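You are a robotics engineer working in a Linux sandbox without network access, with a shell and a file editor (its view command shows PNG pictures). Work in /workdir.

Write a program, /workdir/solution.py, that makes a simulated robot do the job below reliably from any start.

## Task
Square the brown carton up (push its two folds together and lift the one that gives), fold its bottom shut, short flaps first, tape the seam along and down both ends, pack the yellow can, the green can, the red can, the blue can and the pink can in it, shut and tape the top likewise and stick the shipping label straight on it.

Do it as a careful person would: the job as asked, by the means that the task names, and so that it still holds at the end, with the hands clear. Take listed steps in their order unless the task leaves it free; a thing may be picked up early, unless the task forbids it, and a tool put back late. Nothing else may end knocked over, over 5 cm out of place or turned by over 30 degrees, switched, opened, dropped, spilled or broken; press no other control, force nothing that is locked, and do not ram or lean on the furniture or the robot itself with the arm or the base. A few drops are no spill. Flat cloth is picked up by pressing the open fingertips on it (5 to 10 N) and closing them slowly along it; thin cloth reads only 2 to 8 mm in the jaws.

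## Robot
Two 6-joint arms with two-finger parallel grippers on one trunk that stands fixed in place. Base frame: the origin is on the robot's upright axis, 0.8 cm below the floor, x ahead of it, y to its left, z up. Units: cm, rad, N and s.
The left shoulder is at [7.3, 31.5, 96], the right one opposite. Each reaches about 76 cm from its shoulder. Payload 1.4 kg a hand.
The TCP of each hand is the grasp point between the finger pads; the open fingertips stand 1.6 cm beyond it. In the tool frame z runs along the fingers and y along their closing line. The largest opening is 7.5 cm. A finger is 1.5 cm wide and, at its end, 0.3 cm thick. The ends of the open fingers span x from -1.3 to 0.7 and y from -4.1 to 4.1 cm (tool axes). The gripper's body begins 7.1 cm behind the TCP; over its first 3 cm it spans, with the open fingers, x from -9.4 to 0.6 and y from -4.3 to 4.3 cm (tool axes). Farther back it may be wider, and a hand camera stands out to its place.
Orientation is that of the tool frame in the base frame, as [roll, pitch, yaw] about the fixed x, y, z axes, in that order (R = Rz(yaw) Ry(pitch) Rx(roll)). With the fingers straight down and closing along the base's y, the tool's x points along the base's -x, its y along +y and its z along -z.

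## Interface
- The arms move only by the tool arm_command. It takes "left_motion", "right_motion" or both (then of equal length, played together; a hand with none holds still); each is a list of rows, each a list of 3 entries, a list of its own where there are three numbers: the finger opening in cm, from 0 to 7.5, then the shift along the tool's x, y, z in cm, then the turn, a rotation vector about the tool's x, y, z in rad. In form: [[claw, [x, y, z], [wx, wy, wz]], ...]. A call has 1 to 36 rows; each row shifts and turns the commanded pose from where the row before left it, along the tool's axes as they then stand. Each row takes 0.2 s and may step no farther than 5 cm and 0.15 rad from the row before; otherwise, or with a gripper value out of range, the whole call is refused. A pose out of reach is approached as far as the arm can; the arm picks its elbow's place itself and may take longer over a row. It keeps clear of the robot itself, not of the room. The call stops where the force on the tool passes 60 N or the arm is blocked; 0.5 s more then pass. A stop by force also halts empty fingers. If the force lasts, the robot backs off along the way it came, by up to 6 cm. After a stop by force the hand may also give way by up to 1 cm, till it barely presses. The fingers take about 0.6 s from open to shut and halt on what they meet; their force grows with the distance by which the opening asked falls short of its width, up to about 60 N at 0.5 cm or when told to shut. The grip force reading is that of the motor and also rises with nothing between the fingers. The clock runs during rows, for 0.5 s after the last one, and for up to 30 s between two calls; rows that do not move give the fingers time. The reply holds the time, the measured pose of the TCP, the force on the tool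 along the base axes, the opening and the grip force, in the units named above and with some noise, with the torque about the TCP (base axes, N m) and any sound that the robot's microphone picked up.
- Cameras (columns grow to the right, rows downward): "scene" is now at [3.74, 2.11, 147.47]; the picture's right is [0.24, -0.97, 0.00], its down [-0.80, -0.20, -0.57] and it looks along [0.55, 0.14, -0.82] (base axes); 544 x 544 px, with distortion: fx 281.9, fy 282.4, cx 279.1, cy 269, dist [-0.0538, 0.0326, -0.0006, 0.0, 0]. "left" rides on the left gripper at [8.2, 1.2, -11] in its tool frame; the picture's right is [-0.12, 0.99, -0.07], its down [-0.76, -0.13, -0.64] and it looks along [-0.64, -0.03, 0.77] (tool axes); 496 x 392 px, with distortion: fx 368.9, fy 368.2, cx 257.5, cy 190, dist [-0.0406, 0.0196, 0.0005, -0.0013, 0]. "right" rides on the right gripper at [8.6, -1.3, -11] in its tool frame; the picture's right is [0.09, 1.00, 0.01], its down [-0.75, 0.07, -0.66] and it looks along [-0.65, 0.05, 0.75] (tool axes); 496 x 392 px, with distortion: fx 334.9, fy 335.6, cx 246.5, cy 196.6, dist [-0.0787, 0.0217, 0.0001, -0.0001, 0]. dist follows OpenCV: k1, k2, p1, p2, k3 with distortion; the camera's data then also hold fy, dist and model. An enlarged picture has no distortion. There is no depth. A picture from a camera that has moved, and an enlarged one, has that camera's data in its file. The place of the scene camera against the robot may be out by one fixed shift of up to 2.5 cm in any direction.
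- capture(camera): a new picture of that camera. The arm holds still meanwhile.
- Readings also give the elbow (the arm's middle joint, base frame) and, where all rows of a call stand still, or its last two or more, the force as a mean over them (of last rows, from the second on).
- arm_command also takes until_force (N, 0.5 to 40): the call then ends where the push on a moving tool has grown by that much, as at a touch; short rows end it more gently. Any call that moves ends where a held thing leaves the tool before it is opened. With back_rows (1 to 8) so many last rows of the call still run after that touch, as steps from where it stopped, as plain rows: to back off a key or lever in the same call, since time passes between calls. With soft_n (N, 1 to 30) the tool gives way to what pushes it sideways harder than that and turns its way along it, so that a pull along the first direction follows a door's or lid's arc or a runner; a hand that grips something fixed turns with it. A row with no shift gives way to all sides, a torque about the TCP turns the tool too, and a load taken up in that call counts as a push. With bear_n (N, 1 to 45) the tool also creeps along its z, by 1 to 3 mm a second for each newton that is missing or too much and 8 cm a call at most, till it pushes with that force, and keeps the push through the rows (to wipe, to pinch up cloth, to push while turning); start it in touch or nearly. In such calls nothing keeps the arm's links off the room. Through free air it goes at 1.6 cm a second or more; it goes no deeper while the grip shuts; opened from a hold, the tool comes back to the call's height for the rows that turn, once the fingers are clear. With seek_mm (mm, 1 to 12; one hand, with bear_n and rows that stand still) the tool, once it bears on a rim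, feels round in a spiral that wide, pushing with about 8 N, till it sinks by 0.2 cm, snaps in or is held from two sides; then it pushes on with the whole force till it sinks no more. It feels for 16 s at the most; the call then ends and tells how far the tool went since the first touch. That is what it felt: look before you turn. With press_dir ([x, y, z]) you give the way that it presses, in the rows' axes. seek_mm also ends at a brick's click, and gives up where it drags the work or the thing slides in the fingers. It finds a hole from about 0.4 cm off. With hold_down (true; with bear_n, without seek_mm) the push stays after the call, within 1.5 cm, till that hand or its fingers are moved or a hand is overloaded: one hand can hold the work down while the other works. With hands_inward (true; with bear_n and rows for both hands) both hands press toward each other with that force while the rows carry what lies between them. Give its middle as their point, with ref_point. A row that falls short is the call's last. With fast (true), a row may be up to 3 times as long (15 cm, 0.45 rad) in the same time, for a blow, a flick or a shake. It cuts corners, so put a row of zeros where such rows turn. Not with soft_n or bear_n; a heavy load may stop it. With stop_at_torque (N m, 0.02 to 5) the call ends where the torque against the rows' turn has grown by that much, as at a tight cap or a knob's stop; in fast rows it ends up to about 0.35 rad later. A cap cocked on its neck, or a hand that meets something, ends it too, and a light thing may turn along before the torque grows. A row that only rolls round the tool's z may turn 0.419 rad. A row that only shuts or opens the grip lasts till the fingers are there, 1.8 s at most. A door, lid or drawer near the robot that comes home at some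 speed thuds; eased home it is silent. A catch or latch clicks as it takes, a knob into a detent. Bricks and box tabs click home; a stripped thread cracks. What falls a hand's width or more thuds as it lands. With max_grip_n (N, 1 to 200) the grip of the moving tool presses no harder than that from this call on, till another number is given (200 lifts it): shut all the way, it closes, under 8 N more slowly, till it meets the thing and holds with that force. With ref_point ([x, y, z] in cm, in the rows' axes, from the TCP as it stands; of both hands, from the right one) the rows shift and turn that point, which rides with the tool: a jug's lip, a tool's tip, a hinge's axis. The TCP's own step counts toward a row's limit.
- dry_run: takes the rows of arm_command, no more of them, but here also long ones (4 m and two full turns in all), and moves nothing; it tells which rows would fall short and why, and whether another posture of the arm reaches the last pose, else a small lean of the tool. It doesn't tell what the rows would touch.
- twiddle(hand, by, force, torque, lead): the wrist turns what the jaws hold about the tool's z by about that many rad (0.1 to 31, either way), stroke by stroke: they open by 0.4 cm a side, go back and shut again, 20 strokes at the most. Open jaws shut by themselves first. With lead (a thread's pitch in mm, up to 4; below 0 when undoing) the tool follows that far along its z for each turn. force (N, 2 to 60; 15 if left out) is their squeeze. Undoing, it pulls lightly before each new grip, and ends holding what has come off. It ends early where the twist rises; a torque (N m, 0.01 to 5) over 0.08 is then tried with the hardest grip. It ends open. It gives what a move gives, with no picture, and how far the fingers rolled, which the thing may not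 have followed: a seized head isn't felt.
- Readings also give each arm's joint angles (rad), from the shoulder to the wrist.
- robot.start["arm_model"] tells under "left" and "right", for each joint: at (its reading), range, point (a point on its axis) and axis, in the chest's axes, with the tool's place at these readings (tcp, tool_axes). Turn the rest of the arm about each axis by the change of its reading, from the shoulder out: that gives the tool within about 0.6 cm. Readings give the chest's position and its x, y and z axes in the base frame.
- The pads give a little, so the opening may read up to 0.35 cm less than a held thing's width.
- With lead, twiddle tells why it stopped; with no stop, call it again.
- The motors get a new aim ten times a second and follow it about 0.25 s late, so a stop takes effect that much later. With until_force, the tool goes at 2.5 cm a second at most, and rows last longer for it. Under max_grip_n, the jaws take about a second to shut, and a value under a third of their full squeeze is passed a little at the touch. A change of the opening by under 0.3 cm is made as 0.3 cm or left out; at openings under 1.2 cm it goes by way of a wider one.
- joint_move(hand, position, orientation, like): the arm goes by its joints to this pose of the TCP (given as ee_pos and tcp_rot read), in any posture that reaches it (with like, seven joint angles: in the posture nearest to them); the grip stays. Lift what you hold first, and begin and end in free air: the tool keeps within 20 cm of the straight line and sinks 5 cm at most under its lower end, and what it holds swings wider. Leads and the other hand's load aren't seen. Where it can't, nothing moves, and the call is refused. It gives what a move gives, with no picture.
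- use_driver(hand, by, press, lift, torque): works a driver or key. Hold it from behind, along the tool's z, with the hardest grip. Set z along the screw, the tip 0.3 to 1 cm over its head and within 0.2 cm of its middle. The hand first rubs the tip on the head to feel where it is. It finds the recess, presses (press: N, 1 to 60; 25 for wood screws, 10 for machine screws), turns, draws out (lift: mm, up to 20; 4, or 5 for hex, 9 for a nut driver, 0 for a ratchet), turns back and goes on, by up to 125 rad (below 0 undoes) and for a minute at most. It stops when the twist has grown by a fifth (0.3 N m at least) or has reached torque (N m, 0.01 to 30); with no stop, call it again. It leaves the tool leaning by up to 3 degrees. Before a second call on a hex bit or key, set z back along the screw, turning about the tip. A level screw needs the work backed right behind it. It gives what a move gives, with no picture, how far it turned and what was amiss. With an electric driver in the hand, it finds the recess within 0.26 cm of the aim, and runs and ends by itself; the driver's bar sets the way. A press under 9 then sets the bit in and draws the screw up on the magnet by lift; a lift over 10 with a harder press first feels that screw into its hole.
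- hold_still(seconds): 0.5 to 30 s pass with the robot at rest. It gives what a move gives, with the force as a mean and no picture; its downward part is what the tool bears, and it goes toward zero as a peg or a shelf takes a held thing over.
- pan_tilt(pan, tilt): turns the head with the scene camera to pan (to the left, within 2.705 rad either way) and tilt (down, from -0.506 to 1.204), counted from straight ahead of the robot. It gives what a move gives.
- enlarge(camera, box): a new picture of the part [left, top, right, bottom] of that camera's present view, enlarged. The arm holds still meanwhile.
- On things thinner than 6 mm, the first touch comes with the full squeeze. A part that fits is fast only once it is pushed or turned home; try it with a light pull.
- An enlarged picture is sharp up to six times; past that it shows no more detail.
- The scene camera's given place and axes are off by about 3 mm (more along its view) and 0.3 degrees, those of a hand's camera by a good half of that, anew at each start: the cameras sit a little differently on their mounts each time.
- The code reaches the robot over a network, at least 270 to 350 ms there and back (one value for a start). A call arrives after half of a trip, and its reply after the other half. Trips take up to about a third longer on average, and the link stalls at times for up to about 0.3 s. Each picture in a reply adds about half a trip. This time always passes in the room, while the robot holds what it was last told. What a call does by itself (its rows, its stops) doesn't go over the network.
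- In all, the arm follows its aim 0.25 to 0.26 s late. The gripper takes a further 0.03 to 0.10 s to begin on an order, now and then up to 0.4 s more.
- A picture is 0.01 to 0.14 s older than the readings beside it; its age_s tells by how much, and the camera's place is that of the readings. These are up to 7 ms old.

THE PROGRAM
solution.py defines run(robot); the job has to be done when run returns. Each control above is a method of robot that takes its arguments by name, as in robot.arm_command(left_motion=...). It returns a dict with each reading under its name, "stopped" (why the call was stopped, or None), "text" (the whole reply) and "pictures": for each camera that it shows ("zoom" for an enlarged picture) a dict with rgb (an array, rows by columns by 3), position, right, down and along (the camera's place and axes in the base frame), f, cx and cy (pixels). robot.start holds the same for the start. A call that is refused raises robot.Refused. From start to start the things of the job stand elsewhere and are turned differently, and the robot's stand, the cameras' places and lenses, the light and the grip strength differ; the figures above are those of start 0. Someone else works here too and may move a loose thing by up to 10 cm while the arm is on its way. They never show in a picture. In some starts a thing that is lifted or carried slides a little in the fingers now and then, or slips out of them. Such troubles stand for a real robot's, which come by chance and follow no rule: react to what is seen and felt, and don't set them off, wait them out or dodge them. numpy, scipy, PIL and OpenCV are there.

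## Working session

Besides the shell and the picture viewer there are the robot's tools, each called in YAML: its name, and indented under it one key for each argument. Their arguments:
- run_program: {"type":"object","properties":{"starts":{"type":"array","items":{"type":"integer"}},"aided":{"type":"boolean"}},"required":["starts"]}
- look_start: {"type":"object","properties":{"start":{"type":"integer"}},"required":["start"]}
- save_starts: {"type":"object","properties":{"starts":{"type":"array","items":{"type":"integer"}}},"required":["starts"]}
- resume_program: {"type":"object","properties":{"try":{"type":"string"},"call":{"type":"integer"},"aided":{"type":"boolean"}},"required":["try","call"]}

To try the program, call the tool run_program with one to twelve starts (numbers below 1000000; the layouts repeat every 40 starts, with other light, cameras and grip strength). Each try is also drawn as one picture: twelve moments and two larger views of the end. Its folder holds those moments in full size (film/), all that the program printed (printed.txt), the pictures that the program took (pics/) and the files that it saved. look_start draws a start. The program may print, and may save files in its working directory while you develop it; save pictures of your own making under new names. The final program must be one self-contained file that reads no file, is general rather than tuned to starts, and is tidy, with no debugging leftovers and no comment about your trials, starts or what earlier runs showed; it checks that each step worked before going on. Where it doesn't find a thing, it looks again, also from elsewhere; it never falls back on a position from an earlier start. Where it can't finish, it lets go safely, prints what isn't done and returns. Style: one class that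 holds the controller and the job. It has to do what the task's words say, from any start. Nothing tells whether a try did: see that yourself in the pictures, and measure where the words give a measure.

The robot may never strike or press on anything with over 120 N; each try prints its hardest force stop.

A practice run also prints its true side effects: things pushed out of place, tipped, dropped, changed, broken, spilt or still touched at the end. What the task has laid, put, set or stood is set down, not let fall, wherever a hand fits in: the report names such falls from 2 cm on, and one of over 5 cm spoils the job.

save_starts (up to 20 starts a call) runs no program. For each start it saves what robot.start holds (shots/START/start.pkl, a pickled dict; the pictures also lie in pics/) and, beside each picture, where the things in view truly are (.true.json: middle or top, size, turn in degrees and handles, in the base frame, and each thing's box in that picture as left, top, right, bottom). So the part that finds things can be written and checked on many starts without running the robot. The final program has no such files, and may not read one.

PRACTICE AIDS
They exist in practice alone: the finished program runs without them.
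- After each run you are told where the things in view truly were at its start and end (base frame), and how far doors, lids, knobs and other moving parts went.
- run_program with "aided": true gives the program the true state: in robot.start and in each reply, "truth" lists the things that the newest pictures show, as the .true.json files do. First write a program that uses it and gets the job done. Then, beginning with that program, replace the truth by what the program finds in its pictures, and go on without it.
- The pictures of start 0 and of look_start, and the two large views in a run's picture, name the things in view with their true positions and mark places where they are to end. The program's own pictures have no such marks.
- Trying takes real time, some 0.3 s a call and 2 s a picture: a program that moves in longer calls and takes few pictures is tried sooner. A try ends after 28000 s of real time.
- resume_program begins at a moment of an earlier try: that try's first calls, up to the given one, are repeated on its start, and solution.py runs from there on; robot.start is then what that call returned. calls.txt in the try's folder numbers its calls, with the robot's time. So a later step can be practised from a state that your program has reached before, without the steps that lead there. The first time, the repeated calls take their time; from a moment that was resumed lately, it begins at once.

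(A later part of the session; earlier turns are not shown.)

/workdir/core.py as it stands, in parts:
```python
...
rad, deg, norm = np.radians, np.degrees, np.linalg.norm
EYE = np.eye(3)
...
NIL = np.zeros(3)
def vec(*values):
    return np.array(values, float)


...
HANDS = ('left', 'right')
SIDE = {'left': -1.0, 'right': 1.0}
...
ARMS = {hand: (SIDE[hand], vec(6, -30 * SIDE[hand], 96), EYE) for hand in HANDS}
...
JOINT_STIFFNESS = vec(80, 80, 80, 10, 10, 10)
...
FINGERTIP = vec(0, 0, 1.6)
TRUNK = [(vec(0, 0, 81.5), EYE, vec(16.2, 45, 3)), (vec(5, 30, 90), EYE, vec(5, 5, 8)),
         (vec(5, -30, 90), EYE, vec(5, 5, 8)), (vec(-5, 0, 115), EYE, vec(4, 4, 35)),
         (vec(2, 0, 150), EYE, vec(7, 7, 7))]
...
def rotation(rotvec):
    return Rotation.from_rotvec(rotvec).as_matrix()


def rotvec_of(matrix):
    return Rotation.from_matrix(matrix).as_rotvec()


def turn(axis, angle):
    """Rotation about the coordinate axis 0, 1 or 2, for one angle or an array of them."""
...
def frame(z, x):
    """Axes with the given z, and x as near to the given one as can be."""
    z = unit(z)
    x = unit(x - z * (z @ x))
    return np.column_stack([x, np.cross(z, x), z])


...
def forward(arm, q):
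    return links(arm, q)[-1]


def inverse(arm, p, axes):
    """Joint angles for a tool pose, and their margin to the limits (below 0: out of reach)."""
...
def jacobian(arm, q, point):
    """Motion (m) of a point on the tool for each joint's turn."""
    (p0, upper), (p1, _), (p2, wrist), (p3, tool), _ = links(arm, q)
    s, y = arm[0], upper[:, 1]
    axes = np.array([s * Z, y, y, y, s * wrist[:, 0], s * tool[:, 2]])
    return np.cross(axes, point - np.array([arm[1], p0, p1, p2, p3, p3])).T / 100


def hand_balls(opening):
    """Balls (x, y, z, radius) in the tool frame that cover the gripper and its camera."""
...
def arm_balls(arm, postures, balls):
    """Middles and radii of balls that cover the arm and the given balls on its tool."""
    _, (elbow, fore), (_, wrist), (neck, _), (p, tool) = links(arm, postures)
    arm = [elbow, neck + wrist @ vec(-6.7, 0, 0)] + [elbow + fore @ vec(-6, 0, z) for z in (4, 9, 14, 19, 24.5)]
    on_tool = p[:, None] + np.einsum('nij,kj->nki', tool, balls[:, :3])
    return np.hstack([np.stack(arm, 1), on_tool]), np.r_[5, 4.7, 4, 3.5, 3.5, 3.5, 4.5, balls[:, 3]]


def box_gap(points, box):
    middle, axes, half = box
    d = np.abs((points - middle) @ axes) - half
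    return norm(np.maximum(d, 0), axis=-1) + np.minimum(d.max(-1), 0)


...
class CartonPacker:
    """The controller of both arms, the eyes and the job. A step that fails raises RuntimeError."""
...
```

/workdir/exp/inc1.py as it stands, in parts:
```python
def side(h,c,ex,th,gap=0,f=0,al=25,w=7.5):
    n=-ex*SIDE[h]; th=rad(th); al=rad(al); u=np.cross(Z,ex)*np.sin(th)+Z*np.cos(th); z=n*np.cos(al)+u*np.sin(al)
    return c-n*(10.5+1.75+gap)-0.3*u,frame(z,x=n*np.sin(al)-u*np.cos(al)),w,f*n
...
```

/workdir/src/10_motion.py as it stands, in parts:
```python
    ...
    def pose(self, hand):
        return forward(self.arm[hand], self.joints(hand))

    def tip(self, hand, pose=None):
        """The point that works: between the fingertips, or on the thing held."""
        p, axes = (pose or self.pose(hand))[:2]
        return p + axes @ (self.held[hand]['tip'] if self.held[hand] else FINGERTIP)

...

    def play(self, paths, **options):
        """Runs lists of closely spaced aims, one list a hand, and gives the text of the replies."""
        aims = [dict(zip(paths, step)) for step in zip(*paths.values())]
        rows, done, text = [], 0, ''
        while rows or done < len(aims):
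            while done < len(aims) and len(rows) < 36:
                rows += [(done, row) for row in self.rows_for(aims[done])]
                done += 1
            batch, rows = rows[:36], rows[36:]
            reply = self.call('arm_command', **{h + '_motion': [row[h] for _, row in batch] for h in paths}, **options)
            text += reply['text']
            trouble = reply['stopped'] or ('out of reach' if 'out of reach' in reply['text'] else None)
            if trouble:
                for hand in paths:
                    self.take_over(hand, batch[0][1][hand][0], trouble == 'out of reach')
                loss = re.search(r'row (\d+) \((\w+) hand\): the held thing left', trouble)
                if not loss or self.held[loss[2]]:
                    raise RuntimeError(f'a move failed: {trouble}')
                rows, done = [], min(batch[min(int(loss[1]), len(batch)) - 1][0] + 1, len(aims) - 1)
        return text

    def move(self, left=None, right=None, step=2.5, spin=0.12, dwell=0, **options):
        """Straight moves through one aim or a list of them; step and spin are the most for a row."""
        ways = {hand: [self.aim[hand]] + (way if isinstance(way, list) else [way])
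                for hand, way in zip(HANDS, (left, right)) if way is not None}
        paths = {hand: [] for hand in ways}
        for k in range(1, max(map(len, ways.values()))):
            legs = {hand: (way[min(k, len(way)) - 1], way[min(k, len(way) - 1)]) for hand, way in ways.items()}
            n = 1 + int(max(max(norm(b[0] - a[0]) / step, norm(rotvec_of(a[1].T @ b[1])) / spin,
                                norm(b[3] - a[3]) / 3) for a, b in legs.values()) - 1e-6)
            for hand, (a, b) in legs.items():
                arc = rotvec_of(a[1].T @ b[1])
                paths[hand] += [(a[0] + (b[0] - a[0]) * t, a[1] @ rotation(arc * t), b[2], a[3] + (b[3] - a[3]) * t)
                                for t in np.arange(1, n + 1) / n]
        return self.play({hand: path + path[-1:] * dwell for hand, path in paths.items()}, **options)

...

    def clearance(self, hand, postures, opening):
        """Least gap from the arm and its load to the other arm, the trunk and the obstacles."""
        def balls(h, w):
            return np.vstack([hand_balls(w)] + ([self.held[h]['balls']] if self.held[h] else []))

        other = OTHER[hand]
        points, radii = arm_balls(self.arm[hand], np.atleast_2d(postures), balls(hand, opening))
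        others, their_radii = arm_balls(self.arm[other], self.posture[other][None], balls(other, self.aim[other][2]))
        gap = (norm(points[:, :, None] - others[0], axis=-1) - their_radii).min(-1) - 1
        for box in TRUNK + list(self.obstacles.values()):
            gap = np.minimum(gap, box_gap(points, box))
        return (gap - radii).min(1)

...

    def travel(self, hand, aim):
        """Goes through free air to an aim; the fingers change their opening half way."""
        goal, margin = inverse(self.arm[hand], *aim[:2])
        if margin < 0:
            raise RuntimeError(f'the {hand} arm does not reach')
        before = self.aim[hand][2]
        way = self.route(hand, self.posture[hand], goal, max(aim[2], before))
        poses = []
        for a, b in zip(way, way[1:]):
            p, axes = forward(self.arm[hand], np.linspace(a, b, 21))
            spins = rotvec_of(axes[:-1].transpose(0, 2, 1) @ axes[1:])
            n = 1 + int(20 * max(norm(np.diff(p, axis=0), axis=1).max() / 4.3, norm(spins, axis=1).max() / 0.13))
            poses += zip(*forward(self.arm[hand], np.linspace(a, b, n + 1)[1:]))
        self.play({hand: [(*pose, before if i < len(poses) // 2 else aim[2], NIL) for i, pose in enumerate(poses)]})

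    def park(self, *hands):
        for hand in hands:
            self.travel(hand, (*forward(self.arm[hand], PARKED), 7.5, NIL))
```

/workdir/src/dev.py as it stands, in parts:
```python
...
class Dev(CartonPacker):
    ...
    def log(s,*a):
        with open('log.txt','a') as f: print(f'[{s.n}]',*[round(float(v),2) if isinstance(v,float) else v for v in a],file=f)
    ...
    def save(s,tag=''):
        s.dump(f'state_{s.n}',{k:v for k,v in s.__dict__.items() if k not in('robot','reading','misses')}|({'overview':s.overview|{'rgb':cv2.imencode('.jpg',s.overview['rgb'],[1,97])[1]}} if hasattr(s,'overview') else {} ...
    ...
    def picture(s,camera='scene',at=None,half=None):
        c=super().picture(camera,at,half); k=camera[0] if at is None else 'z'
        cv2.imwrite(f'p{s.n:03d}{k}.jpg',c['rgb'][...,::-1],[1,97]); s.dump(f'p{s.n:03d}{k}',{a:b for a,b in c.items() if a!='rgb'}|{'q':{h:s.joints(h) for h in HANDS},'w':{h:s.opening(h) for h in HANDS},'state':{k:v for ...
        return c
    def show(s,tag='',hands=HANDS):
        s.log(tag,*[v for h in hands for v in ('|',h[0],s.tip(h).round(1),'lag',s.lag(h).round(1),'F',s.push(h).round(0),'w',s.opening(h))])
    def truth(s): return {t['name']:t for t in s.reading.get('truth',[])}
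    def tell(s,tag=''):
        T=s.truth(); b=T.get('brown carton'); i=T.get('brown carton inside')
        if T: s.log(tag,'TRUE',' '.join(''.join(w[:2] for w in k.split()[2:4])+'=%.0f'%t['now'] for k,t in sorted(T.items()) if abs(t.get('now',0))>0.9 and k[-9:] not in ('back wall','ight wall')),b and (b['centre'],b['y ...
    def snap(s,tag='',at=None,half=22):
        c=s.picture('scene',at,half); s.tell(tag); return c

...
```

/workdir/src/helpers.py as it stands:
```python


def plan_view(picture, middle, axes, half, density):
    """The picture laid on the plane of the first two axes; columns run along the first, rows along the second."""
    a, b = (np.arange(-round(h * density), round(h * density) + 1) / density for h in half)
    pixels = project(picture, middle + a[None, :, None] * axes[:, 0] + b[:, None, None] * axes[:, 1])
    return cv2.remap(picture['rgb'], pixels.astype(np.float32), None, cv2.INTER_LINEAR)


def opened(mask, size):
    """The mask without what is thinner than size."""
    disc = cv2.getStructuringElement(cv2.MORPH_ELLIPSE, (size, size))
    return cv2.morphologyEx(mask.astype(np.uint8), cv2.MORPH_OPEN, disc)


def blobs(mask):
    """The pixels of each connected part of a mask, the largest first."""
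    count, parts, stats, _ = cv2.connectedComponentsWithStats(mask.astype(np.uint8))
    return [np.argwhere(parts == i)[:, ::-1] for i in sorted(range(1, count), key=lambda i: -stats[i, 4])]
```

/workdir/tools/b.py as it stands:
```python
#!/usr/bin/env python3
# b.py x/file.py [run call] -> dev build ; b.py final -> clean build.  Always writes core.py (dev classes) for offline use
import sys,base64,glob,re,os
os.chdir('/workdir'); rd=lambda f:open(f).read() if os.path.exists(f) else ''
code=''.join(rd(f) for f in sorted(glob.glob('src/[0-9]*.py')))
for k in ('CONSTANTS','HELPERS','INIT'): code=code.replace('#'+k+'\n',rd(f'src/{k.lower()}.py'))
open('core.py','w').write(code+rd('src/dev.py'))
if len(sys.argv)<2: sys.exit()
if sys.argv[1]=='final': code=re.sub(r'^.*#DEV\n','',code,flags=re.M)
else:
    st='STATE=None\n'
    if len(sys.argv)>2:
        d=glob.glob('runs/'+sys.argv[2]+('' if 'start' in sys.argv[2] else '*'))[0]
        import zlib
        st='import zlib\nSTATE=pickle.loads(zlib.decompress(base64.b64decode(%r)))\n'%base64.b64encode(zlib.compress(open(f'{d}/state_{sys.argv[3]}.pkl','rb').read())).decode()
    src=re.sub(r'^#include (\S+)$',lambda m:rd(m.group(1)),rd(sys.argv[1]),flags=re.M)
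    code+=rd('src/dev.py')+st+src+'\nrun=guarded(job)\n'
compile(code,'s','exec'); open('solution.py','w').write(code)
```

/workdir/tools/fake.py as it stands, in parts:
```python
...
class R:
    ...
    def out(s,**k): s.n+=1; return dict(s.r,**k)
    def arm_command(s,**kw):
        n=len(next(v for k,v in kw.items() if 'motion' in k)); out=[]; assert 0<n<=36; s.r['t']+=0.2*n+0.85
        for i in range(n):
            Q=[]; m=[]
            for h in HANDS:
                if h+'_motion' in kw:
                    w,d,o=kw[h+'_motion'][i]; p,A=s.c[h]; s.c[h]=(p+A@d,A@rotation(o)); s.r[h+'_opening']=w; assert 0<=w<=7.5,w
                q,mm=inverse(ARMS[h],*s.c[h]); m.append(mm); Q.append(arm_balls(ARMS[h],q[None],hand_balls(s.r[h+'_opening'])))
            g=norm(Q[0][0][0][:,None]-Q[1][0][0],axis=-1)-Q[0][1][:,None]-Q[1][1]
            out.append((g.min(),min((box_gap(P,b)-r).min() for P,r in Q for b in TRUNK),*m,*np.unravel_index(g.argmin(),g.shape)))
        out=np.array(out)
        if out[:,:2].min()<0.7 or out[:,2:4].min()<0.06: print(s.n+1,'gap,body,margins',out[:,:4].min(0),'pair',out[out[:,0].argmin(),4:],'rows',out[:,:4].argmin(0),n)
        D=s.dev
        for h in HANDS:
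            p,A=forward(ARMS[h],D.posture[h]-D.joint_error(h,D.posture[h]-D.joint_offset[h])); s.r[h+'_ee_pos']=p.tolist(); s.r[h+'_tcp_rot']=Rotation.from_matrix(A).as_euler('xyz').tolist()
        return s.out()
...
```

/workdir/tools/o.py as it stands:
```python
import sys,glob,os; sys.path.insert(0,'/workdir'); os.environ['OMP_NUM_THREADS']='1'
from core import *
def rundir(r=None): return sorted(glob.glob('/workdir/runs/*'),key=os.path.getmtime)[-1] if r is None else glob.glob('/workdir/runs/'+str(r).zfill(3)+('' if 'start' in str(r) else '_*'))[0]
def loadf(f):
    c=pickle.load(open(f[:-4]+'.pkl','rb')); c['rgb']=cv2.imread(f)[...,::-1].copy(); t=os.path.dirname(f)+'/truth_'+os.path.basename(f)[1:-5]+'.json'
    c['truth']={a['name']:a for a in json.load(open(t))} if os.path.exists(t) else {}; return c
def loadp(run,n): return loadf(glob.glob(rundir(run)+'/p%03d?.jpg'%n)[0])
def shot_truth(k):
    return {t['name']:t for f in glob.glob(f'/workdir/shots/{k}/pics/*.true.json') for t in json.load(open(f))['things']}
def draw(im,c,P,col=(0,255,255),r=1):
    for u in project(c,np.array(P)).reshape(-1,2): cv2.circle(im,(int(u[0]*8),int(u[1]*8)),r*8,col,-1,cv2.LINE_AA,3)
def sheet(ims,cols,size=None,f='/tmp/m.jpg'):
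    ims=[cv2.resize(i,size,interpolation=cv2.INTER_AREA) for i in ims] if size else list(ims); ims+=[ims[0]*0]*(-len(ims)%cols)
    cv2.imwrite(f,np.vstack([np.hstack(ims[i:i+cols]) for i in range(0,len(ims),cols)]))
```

View /tmp/m.jpg

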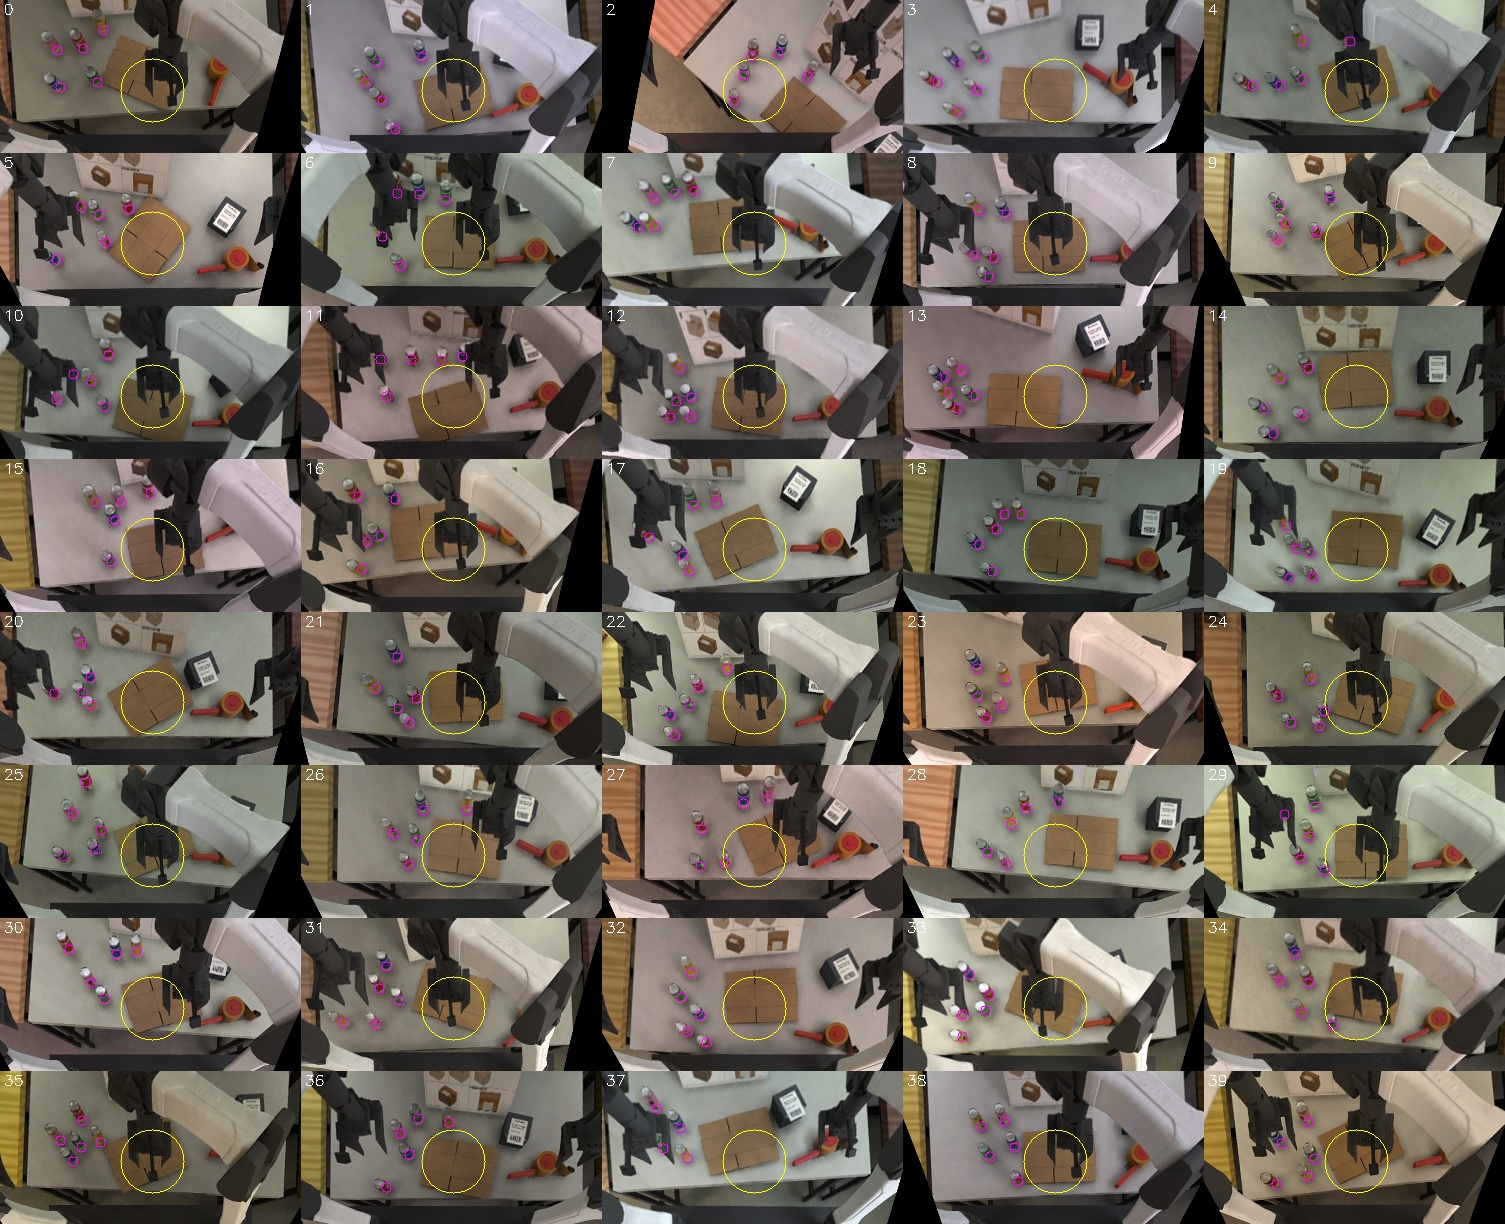

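```bash
cd /workdir; cat > src/constants.py <<'E'

# The carton. Its frame has x along the seam and lies in the middle of the upper rim; while the carton is
# flat or on its side, it lies on the table under the middle of the lower long wall.
LENGTH, WIDTH, HEIGHT, FLAP, BOARD = 21.2, 15.2, 11.1, 7.5, 0.37

# The cans: place in the carton, and the hand's tilt that keeps it and its camera off the upright flaps
SLOTS = {'yellow': (6.9, 3, 35), 'green': (4.2, -3, 24), 'red': (-0.8, 3, -5), 'blue': (-4.1, -3, -12),
         'pink': (-7, 3, -12)}

# The tape gun. Its frame lies in its middle, with x along the handle toward the roll.
GUN_ROLLER, GUN_ROLL, GUN_GRIP = vec(14.15, -5.05, 0), vec(2.9, 0.95, 0), vec(-6.2, -1.6, -0.7)
GUN_PARTS = {'gun handle': (vec(-9, -1.6, -0.8), vec(6.3, 1.2, 2.1)), 'gun roll': (GUN_ROLL, vec(5.1, 5.1, 2.9)),
             'gun nose': (vec(11.5, -3.5, 0), vec(3.8, 2.8, 2.9))}
GUN_BALLS = np.array([(-14, -1.6, 0, 1.6), (-11, -1.6, 0, 1.6), (13, -4, 0, 3), (9.5, -3, 0, 3)]
                     + [(2.9 + 3 * np.cos(a), 0.95 + 3 * np.sin(a), 0, 3) for a in np.arange(6) * np.pi / 3])
E
cat >> src/helpers.py <<'E'


def yaw_of(pose):
    return np.arctan2(pose[1][1, 0], pose[1][0, 0])


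def between(a, b, t):
    """The pose part of the way from one pose to another."""
    return a[0] + (b[0] - a[0]) * t, a[1] @ rotation(rotvec_of(a[1].T @ b[1]) * t)


def placed(pose, aim):
    """An aim given in the frame of a pose."""
    return pose[0] + pose[1] @ aim[0], pose[1] @ aim[1], aim[2], pose[1] @ aim[3]


def changed(aim, shift=NIL, opening=None, force=NIL):
    return aim[0] + shift, aim[1], aim[2] if opening is None else opening, force


def touch(point, axes, opening=0, force=NIL):
    """The aim that has the middle of the fingertips at a point."""
    return point - axes @ FINGERTIP, axes, opening, force


def downward(heading, tilt):
    """Tool axes with the camera toward a heading, and the fingers down and tilted away from it."""
    return turn(2, heading) @ turn(1, rad(tilt)) @ frame(-Z, X)


def on_flap(out, angle, radius, force=0, opening=0, tilt=20, lean=0.3, give=0):
    """The aim (carton frame) with the outer finger's tip on the outer face of the flap on the side out.

    The hand tilts outward, and leans along the hinge toward the robot; give moves it inward.
    """
    hinge, ahead = (out * LENGTH / 2 - 0.3 * Z, Y) if out[0] else (out * WIDTH / 2, X)
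    flap, hand = (rotation(np.cross(out, Z) * rad(a)) for a in (angle, -tilt))
    point = hinge + flap @ (radius * Z + 0.2 * out) - hand @ out * opening / 2 - give * out
    return touch(point, frame(hand @ -Z + lean * ahead, -ahead), opening, -force * flap @ out)
E
python3 - <<'E'
f='/workdir/src/10_motion.py'; s=open(f).read()
a=s.index('    def move(self'); b=s.index('    def clearance')
s=s[:a]+'''    def move(self, pose=(NIL, EYE), step=1.5, spin=0.1, dwell=0, **ways):
        """Straight moves of left and right through an aim or a list of them, given in the frame of a pose.

        Step and spin are the most for a row; dwell is a number of rows at rest after the move.
        """
        ways = {hand: [self.aim[hand]] + [placed(pose, aim) for aim in (way if isinstance(way, list) else [way])]
                for hand, way in ways.items()}
        paths = {hand: [] for hand in ways}
        for k in range(1, max(map(len, ways.values()))):
            legs = {hand: (way[min(k, len(way)) - 1], way[min(k, len(way) - 1)]) for hand, way in ways.items()}
            n = 1 + int(max(max(norm(b[0] - a[0]) / step, norm(rotvec_of(a[1].T @ b[1])) / spin,
                                norm(b[3] - a[3]) / 3) for a, b in legs.values()) - 1e-6)
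            for hand, (a, b) in legs.items():
                paths[hand] += [(*between(a, b, t), b[2], a[3] + (b[3] - a[3]) * t) for t in np.arange(1, n + 1) / n]
        return self.play({hand: path + path[-1:] * dwell for hand, path in paths.items()})

    def move_both(self, pose, aim_of, waypoints, **options):
        """Both hands through aim_of(hand, *waypoint)."""
        self.move(pose, **{hand: [aim_of(hand, *w) for w in waypoints] for hand in HANDS}, **options)

    def nudge(self, hand, shift, step=1.5):
        self.move(step=step, **{hand: changed(self.aim[hand], shift)})

    def grip(self, opening, *hands):
        self.move(dwell=2, **{hand: changed(self.aim[hand], opening=opening) for hand in hands})

    def margin(self, hand, *aims):
        """How far the joints stay from their limits in all of the aims."""
        return min(inverse(self.arm[hand], *aim[:2])[1] for aim in aims)

    def balls_at(self, hand, *aims):
        """Middles and radii of balls that cover the arm in all of the aims."""
        postures = np.array([inverse(self.arm[hand], *aim[:2])[0] for aim in aims])
        points, radii = arm_balls(self.arm[hand], postures, hand_balls(aims[0][2]))
        return points.reshape(-1, 3), np.tile(radii, len(aims))

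    def gaps(self, balls, *ignored):
        """The gap between some balls and each obstacle."""
        return {name: (box_gap(balls[0], box) - balls[1]).min()
                for name, box in [*self.obstacles.items(), *enumerate(TRUNK)] if name not in ignored}

'''+s[b:]
s=s.replace("def play(self, paths, **options):","def play(self, paths):").replace("for h in paths}, **options)","for h in paths})")
s=s.replace("def travel(self, hand, aim):","def travel(self, hand, aim, pose=(NIL, EYE)):").replace("goal, margin = inverse(self.arm[hand], *aim[:2])","goal, margin = inverse(self.arm[hand], *placed(pose, aim)[:2])")
open(f,'w').write(s)
E
cat > src/init.py <<'E'
        self.overview = self.white = self.table = self.table_outline = self.bench = None
        self.carton = self.stance = self.shear = self.flaps = None
        self.cans, self.can_radius, self.gun, self.label = {}, None, None, None
E
cat > src/40_cans.py <<'E'

    # ------------------------------------------------------------------ cans

    def note_can(self, colour, top):
        half = vec(self.can_radius, self.can_radius, (top[2] - self.table) / 2)
        self.cans[colour], self.obstacles[colour] = top, (top - half[2] * Z, EYE, half)

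    def can_grasp(self, colour, top, tilts):
        """The left hand's best tilt and aim for a can with its top at a point, or None."""
        choice = []
        for tilt in tilts:
            for heading in rad(np.arange(0, 360, 10)):
                aim = (top - 1.2 * Z, downward(heading, tilt), 7.5, NIL)
                margin = self.margin('left', aim, changed(aim, 12 * Z))
                if margin > 0.12:
                    gap = min(self.gaps(self.balls_at('left', aim), colour).values())
                    choice += [(min(gap, 1.5) + 3 * min(margin, 0.5) - abs(tilt - 15) / 40, tilt, aim)] * int(gap > -0.3)
        return max(choice, key=lambda entry: entry[0])[1:] if choice else None

    def take_can(self, colour, tilt):
        """Grips a can and gives the aim in which it was gripped."""
        for _ in range(4):
            top = self.cans[colour]
            grasp = self.can_grasp(colour, top, [tilt])
            if grasp is None:
                raise RuntimeError(f'the {colour} can is out of reach')
            self.travel('left', changed(grasp[1], 7 * Z))
            self.see_can(colour, 'left')
            if norm(self.cans[colour] - top) < 1.5:
                aim = changed(grasp[1], self.cans[colour] - top)
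                self.move(left=[changed(aim, 4 * Z), aim])
                self.grip(0, 'left')
                if abs(self.opening('left') - 2 * self.can_radius) < 0.8:
                    depth = top[2] - self.table - 1.2
                    balls = np.c_[np.outer(np.linspace(1, depth - 2, 3), -aim[1][2]), [self.can_radius + 0.4] * 3]
                    self.held['left'] = {'tip': -depth * aim[1][2], 'weight': 2, 'middle': NIL, 'balls': balls}
                    del self.obstacles[colour]
                    return aim
                self.grip(7.5, 'left')
                self.nudge('left', 7 * Z)
        raise RuntimeError(f'the {colour} can could not be gripped')

    def set_can_down(self, colour, aim, opening):
        self.move(left=[changed(aim, 1.2 * Z, 0), changed(aim, -0.1 * Z, 0, -2 * Z)], step=0.8)
        self.held['left'] = None
        self.move(left=changed(aim, opening=opening), dwell=3)
        self.note_can(colour, aim[0] + 1.2 * Z)

    def shift_can(self, colour, zone=None, tilt_next=None):
        """Stands a can on a free spot outside a zone of balls, where it can be gripped with tilt_next."""
        top = self.cans[colour]
        spots = np.array([(x, y, top[2]) for x in range(22, 64, 2) for y in range(8, 70, 2)])
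        spots = spots[[self.inside_table(spot) > 6 for spot in spots]]
        boxes = [box for name, box in self.obstacles.items() if name not in (colour, 'table')]
        ways = np.linspace(top, spots, 25) * vec(1, 1, 0) + (self.table + 2.5) * Z
        room = np.min([box_gap(ways, box) for box in boxes], axis=0) - self.can_radius
        free = room.min(0) > np.minimum(room[0], 1) - 0.1
        cost = (norm(spots - top, axis=1) + 25 * ~free + 10 * np.maximum(4.5 - room[-1], 0)
                + 2 * np.maximum(norm((spots - ARMS['left'][1])[:, :2], axis=1) - 44, 0))
        allowed = room[-1] > 2
        if zone:
            allowed &= (norm(spots[:, None] - zone[0], axis=-1) - zone[1]).min(1) > self.can_radius + 2.5
        for i in sorted(np.flatnonzero(allowed), key=cost.__getitem__):
            tilts = [tilt for tilt in (0, 15, 30, 45, 60, 70) if self.can_grasp(colour, spots[i], [tilt])]
            grasp = self.can_grasp(colour, top, tilts)
            if grasp and (tilt_next is None or self.can_grasp(colour, spots[i], [tilt_next])):
                start, end = self.take_can(colour, grasp[0]), self.can_grasp(colour, spots[i], grasp[:1])[1]
                postures = np.linspace(*(inverse(self.arm['left'], *aim[:2])[0] for aim in (start, end)), 9)
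                way = [(start[0] + (end[0] - start[0]) * k / 8 + 1.8 * Z,
                        downward(yaw_of(forward(self.arm['left'], q)), grasp[0]), 0, NIL) for k, q in enumerate(postures)]
                if free[i] and norm(self.cans[colour] - top) < 1 and self.margin('left', *way) > 0.05 \
                        and min(self.gaps(self.balls_at('left', start, *way)).values()) > -0.3:
                    self.move(left=way, step=2.5)
                else:
                    self.nudge('left', 11 * Z)
                    self.travel('left', changed(end, 11 * Z, 0))
                self.set_can_down(colour, end, 7.5)
                self.nudge('left', 7 * Z)
                return
        raise RuntimeError(f'there is no free spot for the {colour} can')

    def pack_can(self, colour):
        x, y, tilt = SLOTS[colour]
        if self.can_grasp(colour, self.cans[colour], [tilt]) is None:
            self.shift_can(colour, tilt_next=tilt)
        height = self.take_can(colour, tilt)[0][2] - self.table
        width = self.opening('left')
        self.nudge('left', 11 * Z, 2.5)
        slot = (vec(x, y, height + 2 * BOARD - HEIGHT), downward(np.pi, tilt), 0, NIL)
        self.travel('left', changed(slot, 21 * Z), self.carton)
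        self.see_carton()
        self.move(self.carton, left=[changed(slot, 20 * Z), changed(slot, 2 * Z)], step=2)
        self.snap('in', self.carton[0]); self.show('in', ['left'])  #DEV
        self.set_can_down(colour, placed(self.carton, slot), width + 0.9)
        self.show('set', ['left'])  #DEV
        self.nudge('left', 15 * Z, 2)
        self.see_carton()
E
cat > src/50_square.py <<'E'

    # ------------------------------------------------------------------ squaring up

    @staticmethod
    def at_fold(hand, x, z, force=NIL):
        """Shut fingers that point down and in at a fold of the flat carton."""
        return touch(vec(x, 0, z), frame(-SIDE[hand] * X - Z, -Y), 0, force)

    def squaring_zone(self, pose):
        """Balls that cover the room needed to slide the flat carton to a pose, open it and work on it."""
        sheet = np.array([(x, y, 0.5) for x in np.linspace(-9, 24, 9) for y in np.linspace(-11.5, 11.5, 7)])
        sweep = np.vstack([p + sheet @ axes.T for p, axes in (between(self.carton, pose, t) for t in (0.35, 0.7, 1))])
        overhang = pose[0] + np.array([(-18, y, 9) for y in range(-12, 13, 4)]) @ pose[1].T
        arms = [self.balls_at(hand, placed(pose, self.at_fold(hand, x, 0.8))) for hand, x in zip(HANDS, (-12, 27))]
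        return (np.vstack([sweep, overhang, self.bench + 16 * Z, arms[0][0], arms[1][0]]),
                np.r_[[2.5] * (len(sweep) + len(overhang)), 18, arms[0][1], arms[1][1]])

    def squaring_place(self):
        """The place for the flat carton that is near the bench and has the fewest things in the way."""
        def cost(pose):
            gaps = self.gaps(self.squaring_zone(pose), 'table', 'carton')
            return (sum(4 * (gap < 0.7) if name in SLOTS else 30 * max(0.3 - gap, 0) for name, gap in gaps.items())
                    + norm(pose[0] - self.bench - 4 * Y) + 0.3 * abs(deg(yaw_of(pose)) + 90))

        return min(((self.bench + vec(x, y, 0), turn(2, rad(yaw))) for x in (-1, 1, 3, 5) for y in range(-2, 19, 2)
                    for yaw in (-105, -97, -90, -83, -75)), key=cost)

    def make_room(self):
        """Stands cans aside that are in the way, and slides the flat carton to where both hands get at its folds."""
        def press(hand, height, force=0):
            point = vec(7.5 + 11 * SIDE[hand], -3, height)
            to_base = (ARMS[hand][1] - self.carton[0]) @ self.carton[1] - point
            return touch(point, downward(np.arctan2(to_base[1], to_base[0]), 15), 0, -force * Z)

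        place = self.squaring_place()
        zone = self.squaring_zone(place)
        for colour in sorted(SLOTS, key=lambda name: -self.cans[name][1]):
            if self.gaps(zone)[colour] < 0.7:
                self.shift_can(colour, zone)
        self.approach(**{hand: lambda hand=hand: press(hand, 6) for hand in HANDS})
        self.move_both(self.carton, press, [(1,), (0.8, 7)])
        self.move(**{hand: [placed(between(self.carton, place, t), press(hand, 0.8, 7)) for t in np.linspace(0, 1, 7)]
                     for hand in HANDS})
        self.move_both(place, press, [(1,), (8,)])
        self.carton = place

    def approach(self, **aims):
        """Takes the hands to aims in the carton's frame, and follows if the carton has been moved meanwhile."""
        for _ in range(4):
            before = self.carton
            for hand, aim in aims.items():
                self.travel(hand, aim(), self.carton)
            self.see_carton()
            if norm(self.carton[0] - before[0]) + 10 * norm(self.carton[1][0] - before[1][0]) < 1.2:
                return
        raise RuntimeError('the carton does not stay in its place')

    def open_carton(self):
        """Pushes the folds together, lifts the right one and creases the corners past square."""
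        def brace(force):
            return self.at_fold('left', -10.6, level['left'], vec(force, 0, -3))

        def lift(angle, force, radius=15):
            return self.at_fold('right', 10.2 + radius * np.cos(rad(angle)),
                                level['right'] + radius * np.sin(rad(angle)), -force * X)

        def straddle(angle, force, gap=0):
            fingers = turn(1, -rad(max(45, angle / 2))) @ -X
            corner = vec(10.5, 0, level['right']) + turn(1, -rad(angle)) @ X * 15.3
            return touch(corner + fingers * (2 / np.tan(rad(angle) / 2) - gap), frame(fingers, -Y), 4, -force * Z)

        outside = {'left': -12, 'right': 27}
        self.approach(**{hand: lambda hand=hand: self.at_fold(hand, outside[hand], 8) for hand in HANDS})
        self.move(self.carton, **{hand: self.at_fold(hand, outside[hand], -0.2, -2 * Z) for hand in HANDS})
        level = {hand: self.tip(hand)[2] - self.table for hand in HANDS}
        self.log('level', level)  #DEV
        self.move(self.carton, 0.5, left=[self.at_fold('left', x, level['left'] + 0.1) for x in (-12, -10.6)],
                  right=[self.at_fold('right', x, level['right'] + 0.5) for x in (27, 25.7)])
        self.move(self.carton, left=brace(25), right=self.at_fold('right', 25.7, level['right'] + 0.5, -25 * X), dwell=2)
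        self.show('squeeze'); self.snap('squeeze', self.carton[0], 28)  #DEV
        easing = ((4, 22), (7, 14), (12, 8), (20, 6), (30, 5))
        self.move(self.carton, 0.5, left=[brace(force) for _, force in easing], right=[lift(*step) for step in easing])
        self.shear = 30
        self.see_carton()
        if self.shear < 15:
            raise RuntimeError('the fold does not give')
        self.move(self.carton, 1.2, right=[lift(40, 4), lift(50, 4, 13), lift(60, 4, 13), lift(70, 4, 13)])
        self.move(self.carton, 0.6, right=[straddle(80, 3), straddle(90, 5)])
        self.move(self.carton, 2.5, left=[self.at_fold('left', x, z) for x, z in ((-11, 0.5), (-12, 2), (-16, 20), (-26, 25))])
        self.move(self.carton, 1, right=[straddle(angle, 5) for angle in range(99, 136, 9)], dwell=2)
        self.snap('over', self.carton[0] + 7 * Z, 25)  #DEV
        self.move(self.carton, 1, right=[straddle(angle, 2) for angle in range(135, 89, -9)] + [straddle(90, 0, 1), straddle(86, 0, 6)])
        self.shear = 80
        self.see_carton()

    def stand_carton_up(self):
        """Takes the lying tube by its upper bottom flap and tips it onto its top flaps."""
        def pinch(tipped, pitch, lift, opening=0):
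            fingers = turn(0, -rad(pitch)) @ Z
            hinge = vec(WIDTH * np.cos(rad(self.shear)), -HEIGHT - FLAP, WIDTH * np.sin(rad(self.shear)))
            return (vec(0, foot, lift) + turn(0, -rad(tipped)) @ hinge - 5.5 * fingers, frame(fingers, X), opening, NIL)

        foot = HEIGHT / 2 + FLAP
        self.park('left')
        self.approach(right=lambda: changed(pinch(0, 110, 0.5, 4), -5.5 * Y))
        self.move(self.carton, 2, right=[changed(pinch(0, 110, -0.8, 4), -5.5 * Y), pinch(0, 110, -1.3, 4)])
        self.move(self.carton, 0.5, right=pinch(0, 110, 0.3), dwell=1)
        if self.opening('right') < 0.12:
            raise RuntimeError('the fingers missed the flap')
        axes = turn(2, -np.pi / 2)
        goal = (self.bench - axes @ vec(WIDTH / 2 * np.cos(rad(self.shear)), foot + WIDTH / 2, 0), axes)
        self.move(step=2, right=[placed(between(self.carton, goal, t), pinch(tipped, pitch, 1.5))
                                 for tipped, pitch, t in ((20, 115, 0.2), (38, 135, 0.6), (60, 160, 1))])
        self.move(goal, 1, right=[pinch(60, 160, 0), pinch(75, 160, 0), pinch(90, 158, 0)])
        self.grip(5, 'right')
        self.nudge('right', -6 * self.aim['right'][1][:, 2])
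        self.stance, self.carton = 'bottom up', (self.bench + (HEIGHT + FLAP) * Z, axes)
        self.see_carton()

    def true_carton_up(self):
        """Shears the standing tube by its short flaps until it springs back to square."""
        def pinch(hand, shear, height, opening):
            half = turn(2, rad(shear - 90) / 2)
            return half.T @ X * SIDE[hand] * LENGTH / 2 + (6 + height) * Z, half @ frame(0.3 * Y - Z, -Y), opening, NIL

        beyond = 50
        for _ in range(4):
            self.approach(**{hand: lambda hand=hand: placed((NIL, turn(2, rad(self.shear - 90) / 2)), pinch(hand, self.shear, 5, 5))
                             for hand in HANDS[::-1]})
            self.move_both((self.carton[0], self.carton[1] @ turn(2, rad(self.shear - 90) / 2)), pinch, [(self.shear, 4, 5), (self.shear, 0, 5)])
            self.grip(0, *HANDS)
            if min(map(self.opening, HANDS)) < 0.12:
                raise RuntimeError('the fingers missed a flap')
            way = np.sign(90 - self.shear)
            self.carton, self.shear = (self.bench + vec(-2, 0, HEIGHT + FLAP), turn(2, -np.pi / 2)), 90
            self.move_both(self.carton, pinch, [(90, 1, 0), (90 + way * beyond / 2, 1, 0), (90 + way * beyond, 1, 0)], spin=0.08, dwell=2)
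            self.snap('sheared', self.carton[0])  #DEV
            self.move_both(self.carton, pinch, [(90 + way * beyond / 2, 1, 0), (90, 1, 0), (90, 0, 0)], spin=0.08)
            self.grip(4, *HANDS)
            self.move_both(self.carton, pinch, [(90, 5, 4)])
            self.see_carton()
            if abs(self.shear - 90) < 4:
                return
            beyond = beyond + 6 if np.sign(90 - self.shear) == way else 30
        raise RuntimeError('the carton does not stay square')
E
cat > src/55_fold.py <<'E'

    # ------------------------------------------------------------------ folding

    def fold_bottom_short_flaps(self):
        """Folds both at once, and then so far into the carton that they spring back to level."""
        def fork(hand, angle, radius=6.3, force=0):
            return on_flap(SIDE[hand] * X, angle, radius, force, np.interp(angle, (75, 87), (4, 0)))

        def poke(hand, angle, radius=3.6, force=0):
            return on_flap(SIDE[hand] * X, angle, radius, force, 0, np.interp(angle, (90, 140), (8, 2)))

        self.approach(**{hand: lambda hand=hand: fork(hand, -12, 9.5) for hand in HANDS})
        self.move_both(self.carton, fork, [(-12, 9), (-12,), (-5,)] + [(a, 6.3, min(a / 5, 3)) for a in range(0, 111, 5)], step=0.6)
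        self.move_both(self.carton, poke, [(90, 6.3), (65, 6.3), (45, 6.3), (45, 3.6)])
        self.flaps[:2] = 65
        self.see_carton()
        for deepest in (150, 160, 165):
            angles = np.linspace(55, deepest, 10)
            self.move_both(self.carton, poke, [(a, 3.6, np.interp(a, (60, 120), (0, 4))) for a in angles], step=1, dwell=2)
            self.move_both(self.carton, poke, [(a,) for a in angles[::-2]] + [(45, 4), (20, 10)])
            self.flaps[:2] = 92
            self.see_carton()
            if self.flaps[:2].min() > 88:
                return
        raise RuntimeError('the short flaps do not stay down')

    def turn_carton(self, goal):
        """Leads the carton by a long flap to a pose."""
        def pinch(height, opening):
            return vec(-2, -WIDTH / 2, 6 + height), frame(0.4 * X - Z, -X), opening, NIL

        self.park('right')
        self.approach(left=lambda: pinch(5, 5))
        self.move(self.carton, left=[pinch(4, 5), pinch(0, 5)])
        self.grip(0, 'left')
        self.move(left=[placed(between(self.carton, goal, t), pinch(0, 0)) for t in np.linspace(0, 1, 7)])
        self.grip(5, 'left')
        self.nudge('left', 6 * Z)
        self.carton = goal
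        self.see_carton()

    @staticmethod
    def long_fork(hand, angle, radius=6.3, force=0, give=0, opening=None):
        """The aim for folding the long flap on the hand's own side."""
        opening = np.interp(angle, (60, 80), (3.5, 0)) if opening is None else opening
        tilt, lean = (np.interp(angle, (0, 45), (18, 26)), 0.25) if hand == 'left' else (28, 0.2)
        return on_flap(-SIDE[hand] * Y, angle, radius, force, opening, tilt, lean, give * np.cos(rad(angle)))

    def fold_bottom_long_flaps(self):
        """Creases one after the other, while the other hand keeps the carton from sliding."""
        fork = self.long_fork
        stroke = [(a, np.interp(a, (80, 95), (5, 8))) for a in (15, 30, 45, 60, 70, 80, 90, 95)]
        self.approach(**{hand: lambda hand=hand: fork(hand, 0, 9.5, give=-1.5) for hand in HANDS})
        self.move(self.carton, right=[fork('right', 0, give=-1.2), fork('right', 0)],
                  left=[fork('left', 0, 3.5, give=-0.8), fork('left', 0, 3.5)])
        self.move(self.carton, 0.8, right=[fork('right', a, 6.3, f, 0.7) for a, f in stroke],
                  left=[fork('left', 0, 3.5, f * max(np.cos(rad(a)), 0)) for a, f in stroke], dwell=1)
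        self.snap('right', self.carton[0])  #DEV
        self.move(self.carton, 2, right=[fork('right', a, opening=0) for a in (75, 60, 45, 30)] + [fork('right', 20, 3.2, opening=0)],
                  left=[fork('left', 0, 3.5, give=-1), fork('left', 0, give=-1.2)])
        self.flaps[2] = 48
        self.see_carton()
        self.move(self.carton, 0.8, left=fork('left', 0),
                  right=[fork('right', a, 3.2, f, opening=0) for a, f in ((45, 2), (60, 6), (75, 9), (92, 14))])
        anchor = fork('right', 92, 3.2, 14)
        self.move(self.carton, 0.8, left=[fork('left', a, 6.3, f, 1) for a, f in stroke],
                  right=[changed(anchor, force=anchor[3] + f * max(np.cos(rad(a)), 0) * Y) for a, f in stroke], dwell=1)
        self.snap('left', self.carton[0])  #DEV
        self.move(self.carton, 2, left=[fork('left', a, opening=0) for a in (75, 60, 45, 30)] + [fork('left', 20, 9, opening=0)],
                  right=[fork('right', a, 3.2, opening=0) for a in (75, 60, 45, 30)] + [fork('right', 0, 9, opening=0)])
        self.flaps[3] = 48
        self.see_carton()
        if self.flaps[2:].min() < 35:
            raise RuntimeError('the long flaps are not creased')
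E
cat > x/stubs.py <<'E'
def _note(s):
    p,A=s.carton; sh=rad(s.shear)
    if s.stance=='lying':
        lo,hi=-10.6+min(0,15.2*np.cos(sh)),10.6+max(0,15.2*np.cos(sh)); h=15.2*np.sin(sh)+0.8; s.obstacles['carton']=(p+A@vec((lo+hi)/2,0,h/2),A,vec((hi-lo)/2,13.1,h/2))
    else:
        up=max(0.4,7.5*np.cos(rad(abs(s.flaps).min()))); h=p[2]-s.table; s.obstacles['carton']=(p+(up-h)/2*Z,A,vec(10.9+7.6*abs(np.cos(sh)),7.9,(up+h)/2))
def _carton(s):
    if s.carton is not None:
        _note(s); s.picture(at=s.obstacles['carton'][0],half=26 if s.stance=='lying' else 21); s.tell('see')
        if 'FAKE' in globals(): return
    T=s.truth(); t=T['brown carton inside']; yaw=rad(t['yaw'])
    if s.carton is not None and np.cos(yaw-yaw_of(s.carton))<0: yaw+=np.pi
    for k,f in (('left',1),('right',1),('back',-1)):
        if f'brown carton {k} wall' in T: s.shear=90+f*(T[f'brown carton {k} wall']['now']-90)
    A=turn(2,yaw); top=vec(*t['top']); sh=rad(s.shear)
    if s.stance=='lying': s.carton=(top+A@vec(0,4.93,-7.9),A)
    else:
        p=top+A@vec(7.6*np.cos(sh)*(1 if s.stance=='bottom up' else -1),7.6*np.sin(sh)-7.6,0); p[2]=s.table+(18.6 if s.stance=='bottom up' else 11.4); s.carton=(p,A)
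        for k,v in T.items():
            if ('bottom flap' if s.stance=='bottom up' else 'top flap') in k:
                d=(vec(*v['pivot'])-p)@A; s.flaps[int(d[0]>0) if abs(d[0])>abs(d[1]) else 2+int(d[1]>0)]=v['now']
    _note(s); s.log('   carton',s.carton[0],round(deg(yaw_of(s.carton))),s.shear,s.flaps)
def _can(s,c,cam):
    s.picture(cam); t=s.truth().get(c+' can')
    if t and 'FAKE' not in globals(): s.note_can(c,vec(*t['centre'][:2],t['foot_top_z'][1]))
def _gun(s,cam='scene'):
    s.picture(cam); t=s.truth()['red tape gun']; s.gun=p,A=vec(*t['centre']),turn(2,rad(t['yaw']))
    for k,(m,h) in GUN_PARTS.items(): s.obstacles[k]=(p+A@m,A,h)
def _survey(s):
    _gun(s); T=s.truth(); t=T['red can']; s.table=t['foot_top_z'][0]; s.can_radius=t['size'][0]/2; s.stance='lying'; s.shear=2; s.flaps=np.zeros(4); s.carton=None; _carton(s); s.cans={}
    s.obstacles['table']=(vec(60,0,s.table-5),EYE,vec(45,90,5)); s.bench=vec(41,0,s.table); s.gun_home=s.gun
    for c in SLOTS: t=T[c+' can']; s.note_can(c,vec(*t['centre'][:2],t['foot_top_z'][1]))
    t=T['shipping label']; s.label=p,A=vec(*t['centre']),turn(2,rad(t['yaw']+90)); s.obstacles['feeder']=(p+A@vec(2.55,0,-3.75),A,vec(5.9,6,3.75))
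Dev.see_carton,Dev.see_can,Dev.see_gun,Dev.survey=_carton,_can,_gun,_survey
Dev.inside_table=lambda s,p:min(p[0]-26,62-p[1])
E
cat > x/a.py <<'E'
#include x/stubs.py
def job(s):
    s.survey()
    for f in (s.make_room,s.open_carton,s.stand_carton_up,s.true_carton_up,s.fold_bottom_short_flaps,lambda:s.turn_carton((s.bench+vec(-2,-2,18.6),turn(2,rad(-18)))),s.fold_bottom_long_flaps):
        f(); s.save(f.__name__)
E
python3 tools/b.py x/a.py 067_start18 78; time python3 tools/fake.py 067_start18
```

```text
[103] FAILED RuntimeError: the red can could not be gripped
[103] CHECKPOINT end t 174.8

real	0m0.958s
user	0m0.777s
sys	0m0.093s
```

```bash
cd /workdir; python3 - <<'E'
f='tools/fake.py'; s=open(f).read()
s=s.replace("        D=s.dev\n","""        D=s.dev; names=' '.join(f.name for f in traceback.extract_stack())
        for h in HANDS:
            if s.r[h+'_opening']==0: s.r[h+'_opening']=2*D.can_radius if '_can' in names and h=='left' else 2.17 if h=='right' and('gun' in names or 'tape' in names) else 0.25
""").replace("print(s.n+1,'gap","print(s.n+1,[f'{f.name}:{f.lineno}' for f in traceback.extract_stack()][3:-3],'gap")
open(f,'w').write(s)
E
time python3 tools/fake.py 067_start18
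```

```text
105 ['open_carton:830', 'move:380', 'play:354'] gap,body,margins [21.28 10.56  0.05  0.82] pair [17. 11.] rows [ 4  2 15  0] 16
106 ['open_carton:831', 'move:380', 'play:354'] gap,body,margins [25.71 15.15  0.05  0.58] pair [17.  1.] rows [14 14  0 14] 17
108 ['open_carton:833', 'move:380', 'play:354'] gap,body,margins [25.21 15.71  0.05  0.53] pair [17. 13.] rows [ 0  0  0 22] 23
135 ['fold_bottom_short_flaps:899', 'move_both:384', 'move:380', 'play:354'] gap,body,margins [-0.25 14.16  0.51  0.52] pair [17. 11.] rows [23 33  0  0] 34
136 ['fold_bottom_short_flaps:900', 'move_both:384', 'move:380', 'play:354'] gap,body,margins [-2.82 15.45  0.51  0.52] pair [1. 1.] rows [2 0 6 6] 9
148 ['<lambda>:1044', 'turn_carton:924', 'nudge:387', 'move:380', 'play:354'] gap,body,margins [24.89 16.22  0.    0.38] pair [9. 0.] rows [3 0 2 0] 4
150 ['fold_bottom_long_flaps:939', 'approach:793', 'travel:467', 'play:354'] gap,body,margins [28.56 16.84  0.    0.38] pair [9. 0.] rows [0 0 0 0] 9
154 ['fold_bottom_long_flaps:942', 'move:380', 'play:354'] gap,body,margins [-0.72 13.89  0.49  0.77] pair [17. 11.] rows [ 5 15 14  0] 17
[147] UNREACHABLE left [ 34.75  -8.61 102.5 ] [0.95 0.95 0.24 1.65 1.78 0.6 ] -0.11
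[162] CHECKPOINT end t 315.65

real	0m2.676s
user	0m2.622s
sys	0m0.056s
```

```bash
cd /workdir; python3 - <<'E'
f='src/55_fold.py'; s=open(f).read()
s=s.replace("vec(-2, -WIDTH / 2, 6 + height)","vec(-5, WIDTH / 2, 6 + height)")
s=s.replace("""        self.move_both(self.carton, poke, [(90, 6.3), (65, 6.3), (45, 6.3), (45, 3.6)])""","""        self.move_both(self.carton, lambda hand, a: on_flap(SIDE[hand] * X, a, 6.3), [(85,), (65,), (45,)])
        self.move_both(self.carton, poke, [(45,)])""").replace("range(0, 111, 5)","range(0, 101, 5)").replace("(75, 87), (4, 0)","(60, 80), (4, 0)")
open(f,'w').write(s)
E
python3 - <<'E'
import sys; sys.path[:0]=['/workdir/tools']
from o import *
for y in (10,16,22,28):
  for yaw in (-105,-90,-75):
    a=placed((vec(41,y-10.6,74),turn(2,rad(yaw))),CartonPacker.at_fold('left',-10.6,0.2,25*X)); q,m=inverse(ARMS['left'],*a[:2]); l=a[3]@jacobian(ARMS['left'],q,a[0]+a[1]@FINGERTIP)/JOINT_STIFFNESS
    print(y,yaw,q,l)
E
```

```text
10 -105 [ 0.2   1.1   1.29  0.83  0.79 -0.09] [ 0.13  0.    0.01  0.03 -0.33  0.08]
10 -90 [0.18 0.86 1.8  0.31 0.8  0.25] [ 0.11 -0.01 -0.02 -0.09 -0.29  0.08]
10 -75 [ 0.2   0.7   2.19 -0.17  0.89  0.61] [ 0.08 -0.03 -0.06 -0.22 -0.22  0.08]
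16 -105 [ 0.07  1.1   1.28  0.95  0.8  -0.27] [ 0.13  0.01  0.02  0.1  -0.33  0.08]
16 -90 [0.03 0.87 1.77 0.47 0.79 0.04] [ 0.11 -0.   -0.   -0.01 -0.32  0.08]
16 -75 [ 0.02  0.7   2.18 -0.01  0.82  0.39] [ 0.09 -0.02 -0.04 -0.14 -0.27  0.08]
22 -105 [-0.07  1.14  1.21  1.11  0.84 -0.45] [ 0.12  0.02  0.03  0.16 -0.32  0.08]
22 -90 [-0.12  0.91  1.69  0.67  0.79 -0.17] [ 0.11  0.01  0.01  0.06 -0.33  0.08]
22 -75 [-0.16  0.72  2.1   0.21  0.79  0.15] [ 0.09 -0.01 -0.01 -0.05 -0.31  0.08]
28 -105 [-0.19  1.21  1.07  1.28  0.88 -0.61] [ 0.12  0.03  0.04  0.22 -0.31  0.08]
28 -90 [-0.27  0.97  1.56  0.87  0.82 -0.37] [ 0.11  0.02  0.03  0.13 -0.33  0.08]
28 -75 [-0.33  0.78  1.97  0.46  0.79 -0.09] [ 0.1   0.    0.01  0.03 -0.33  0.08]
```

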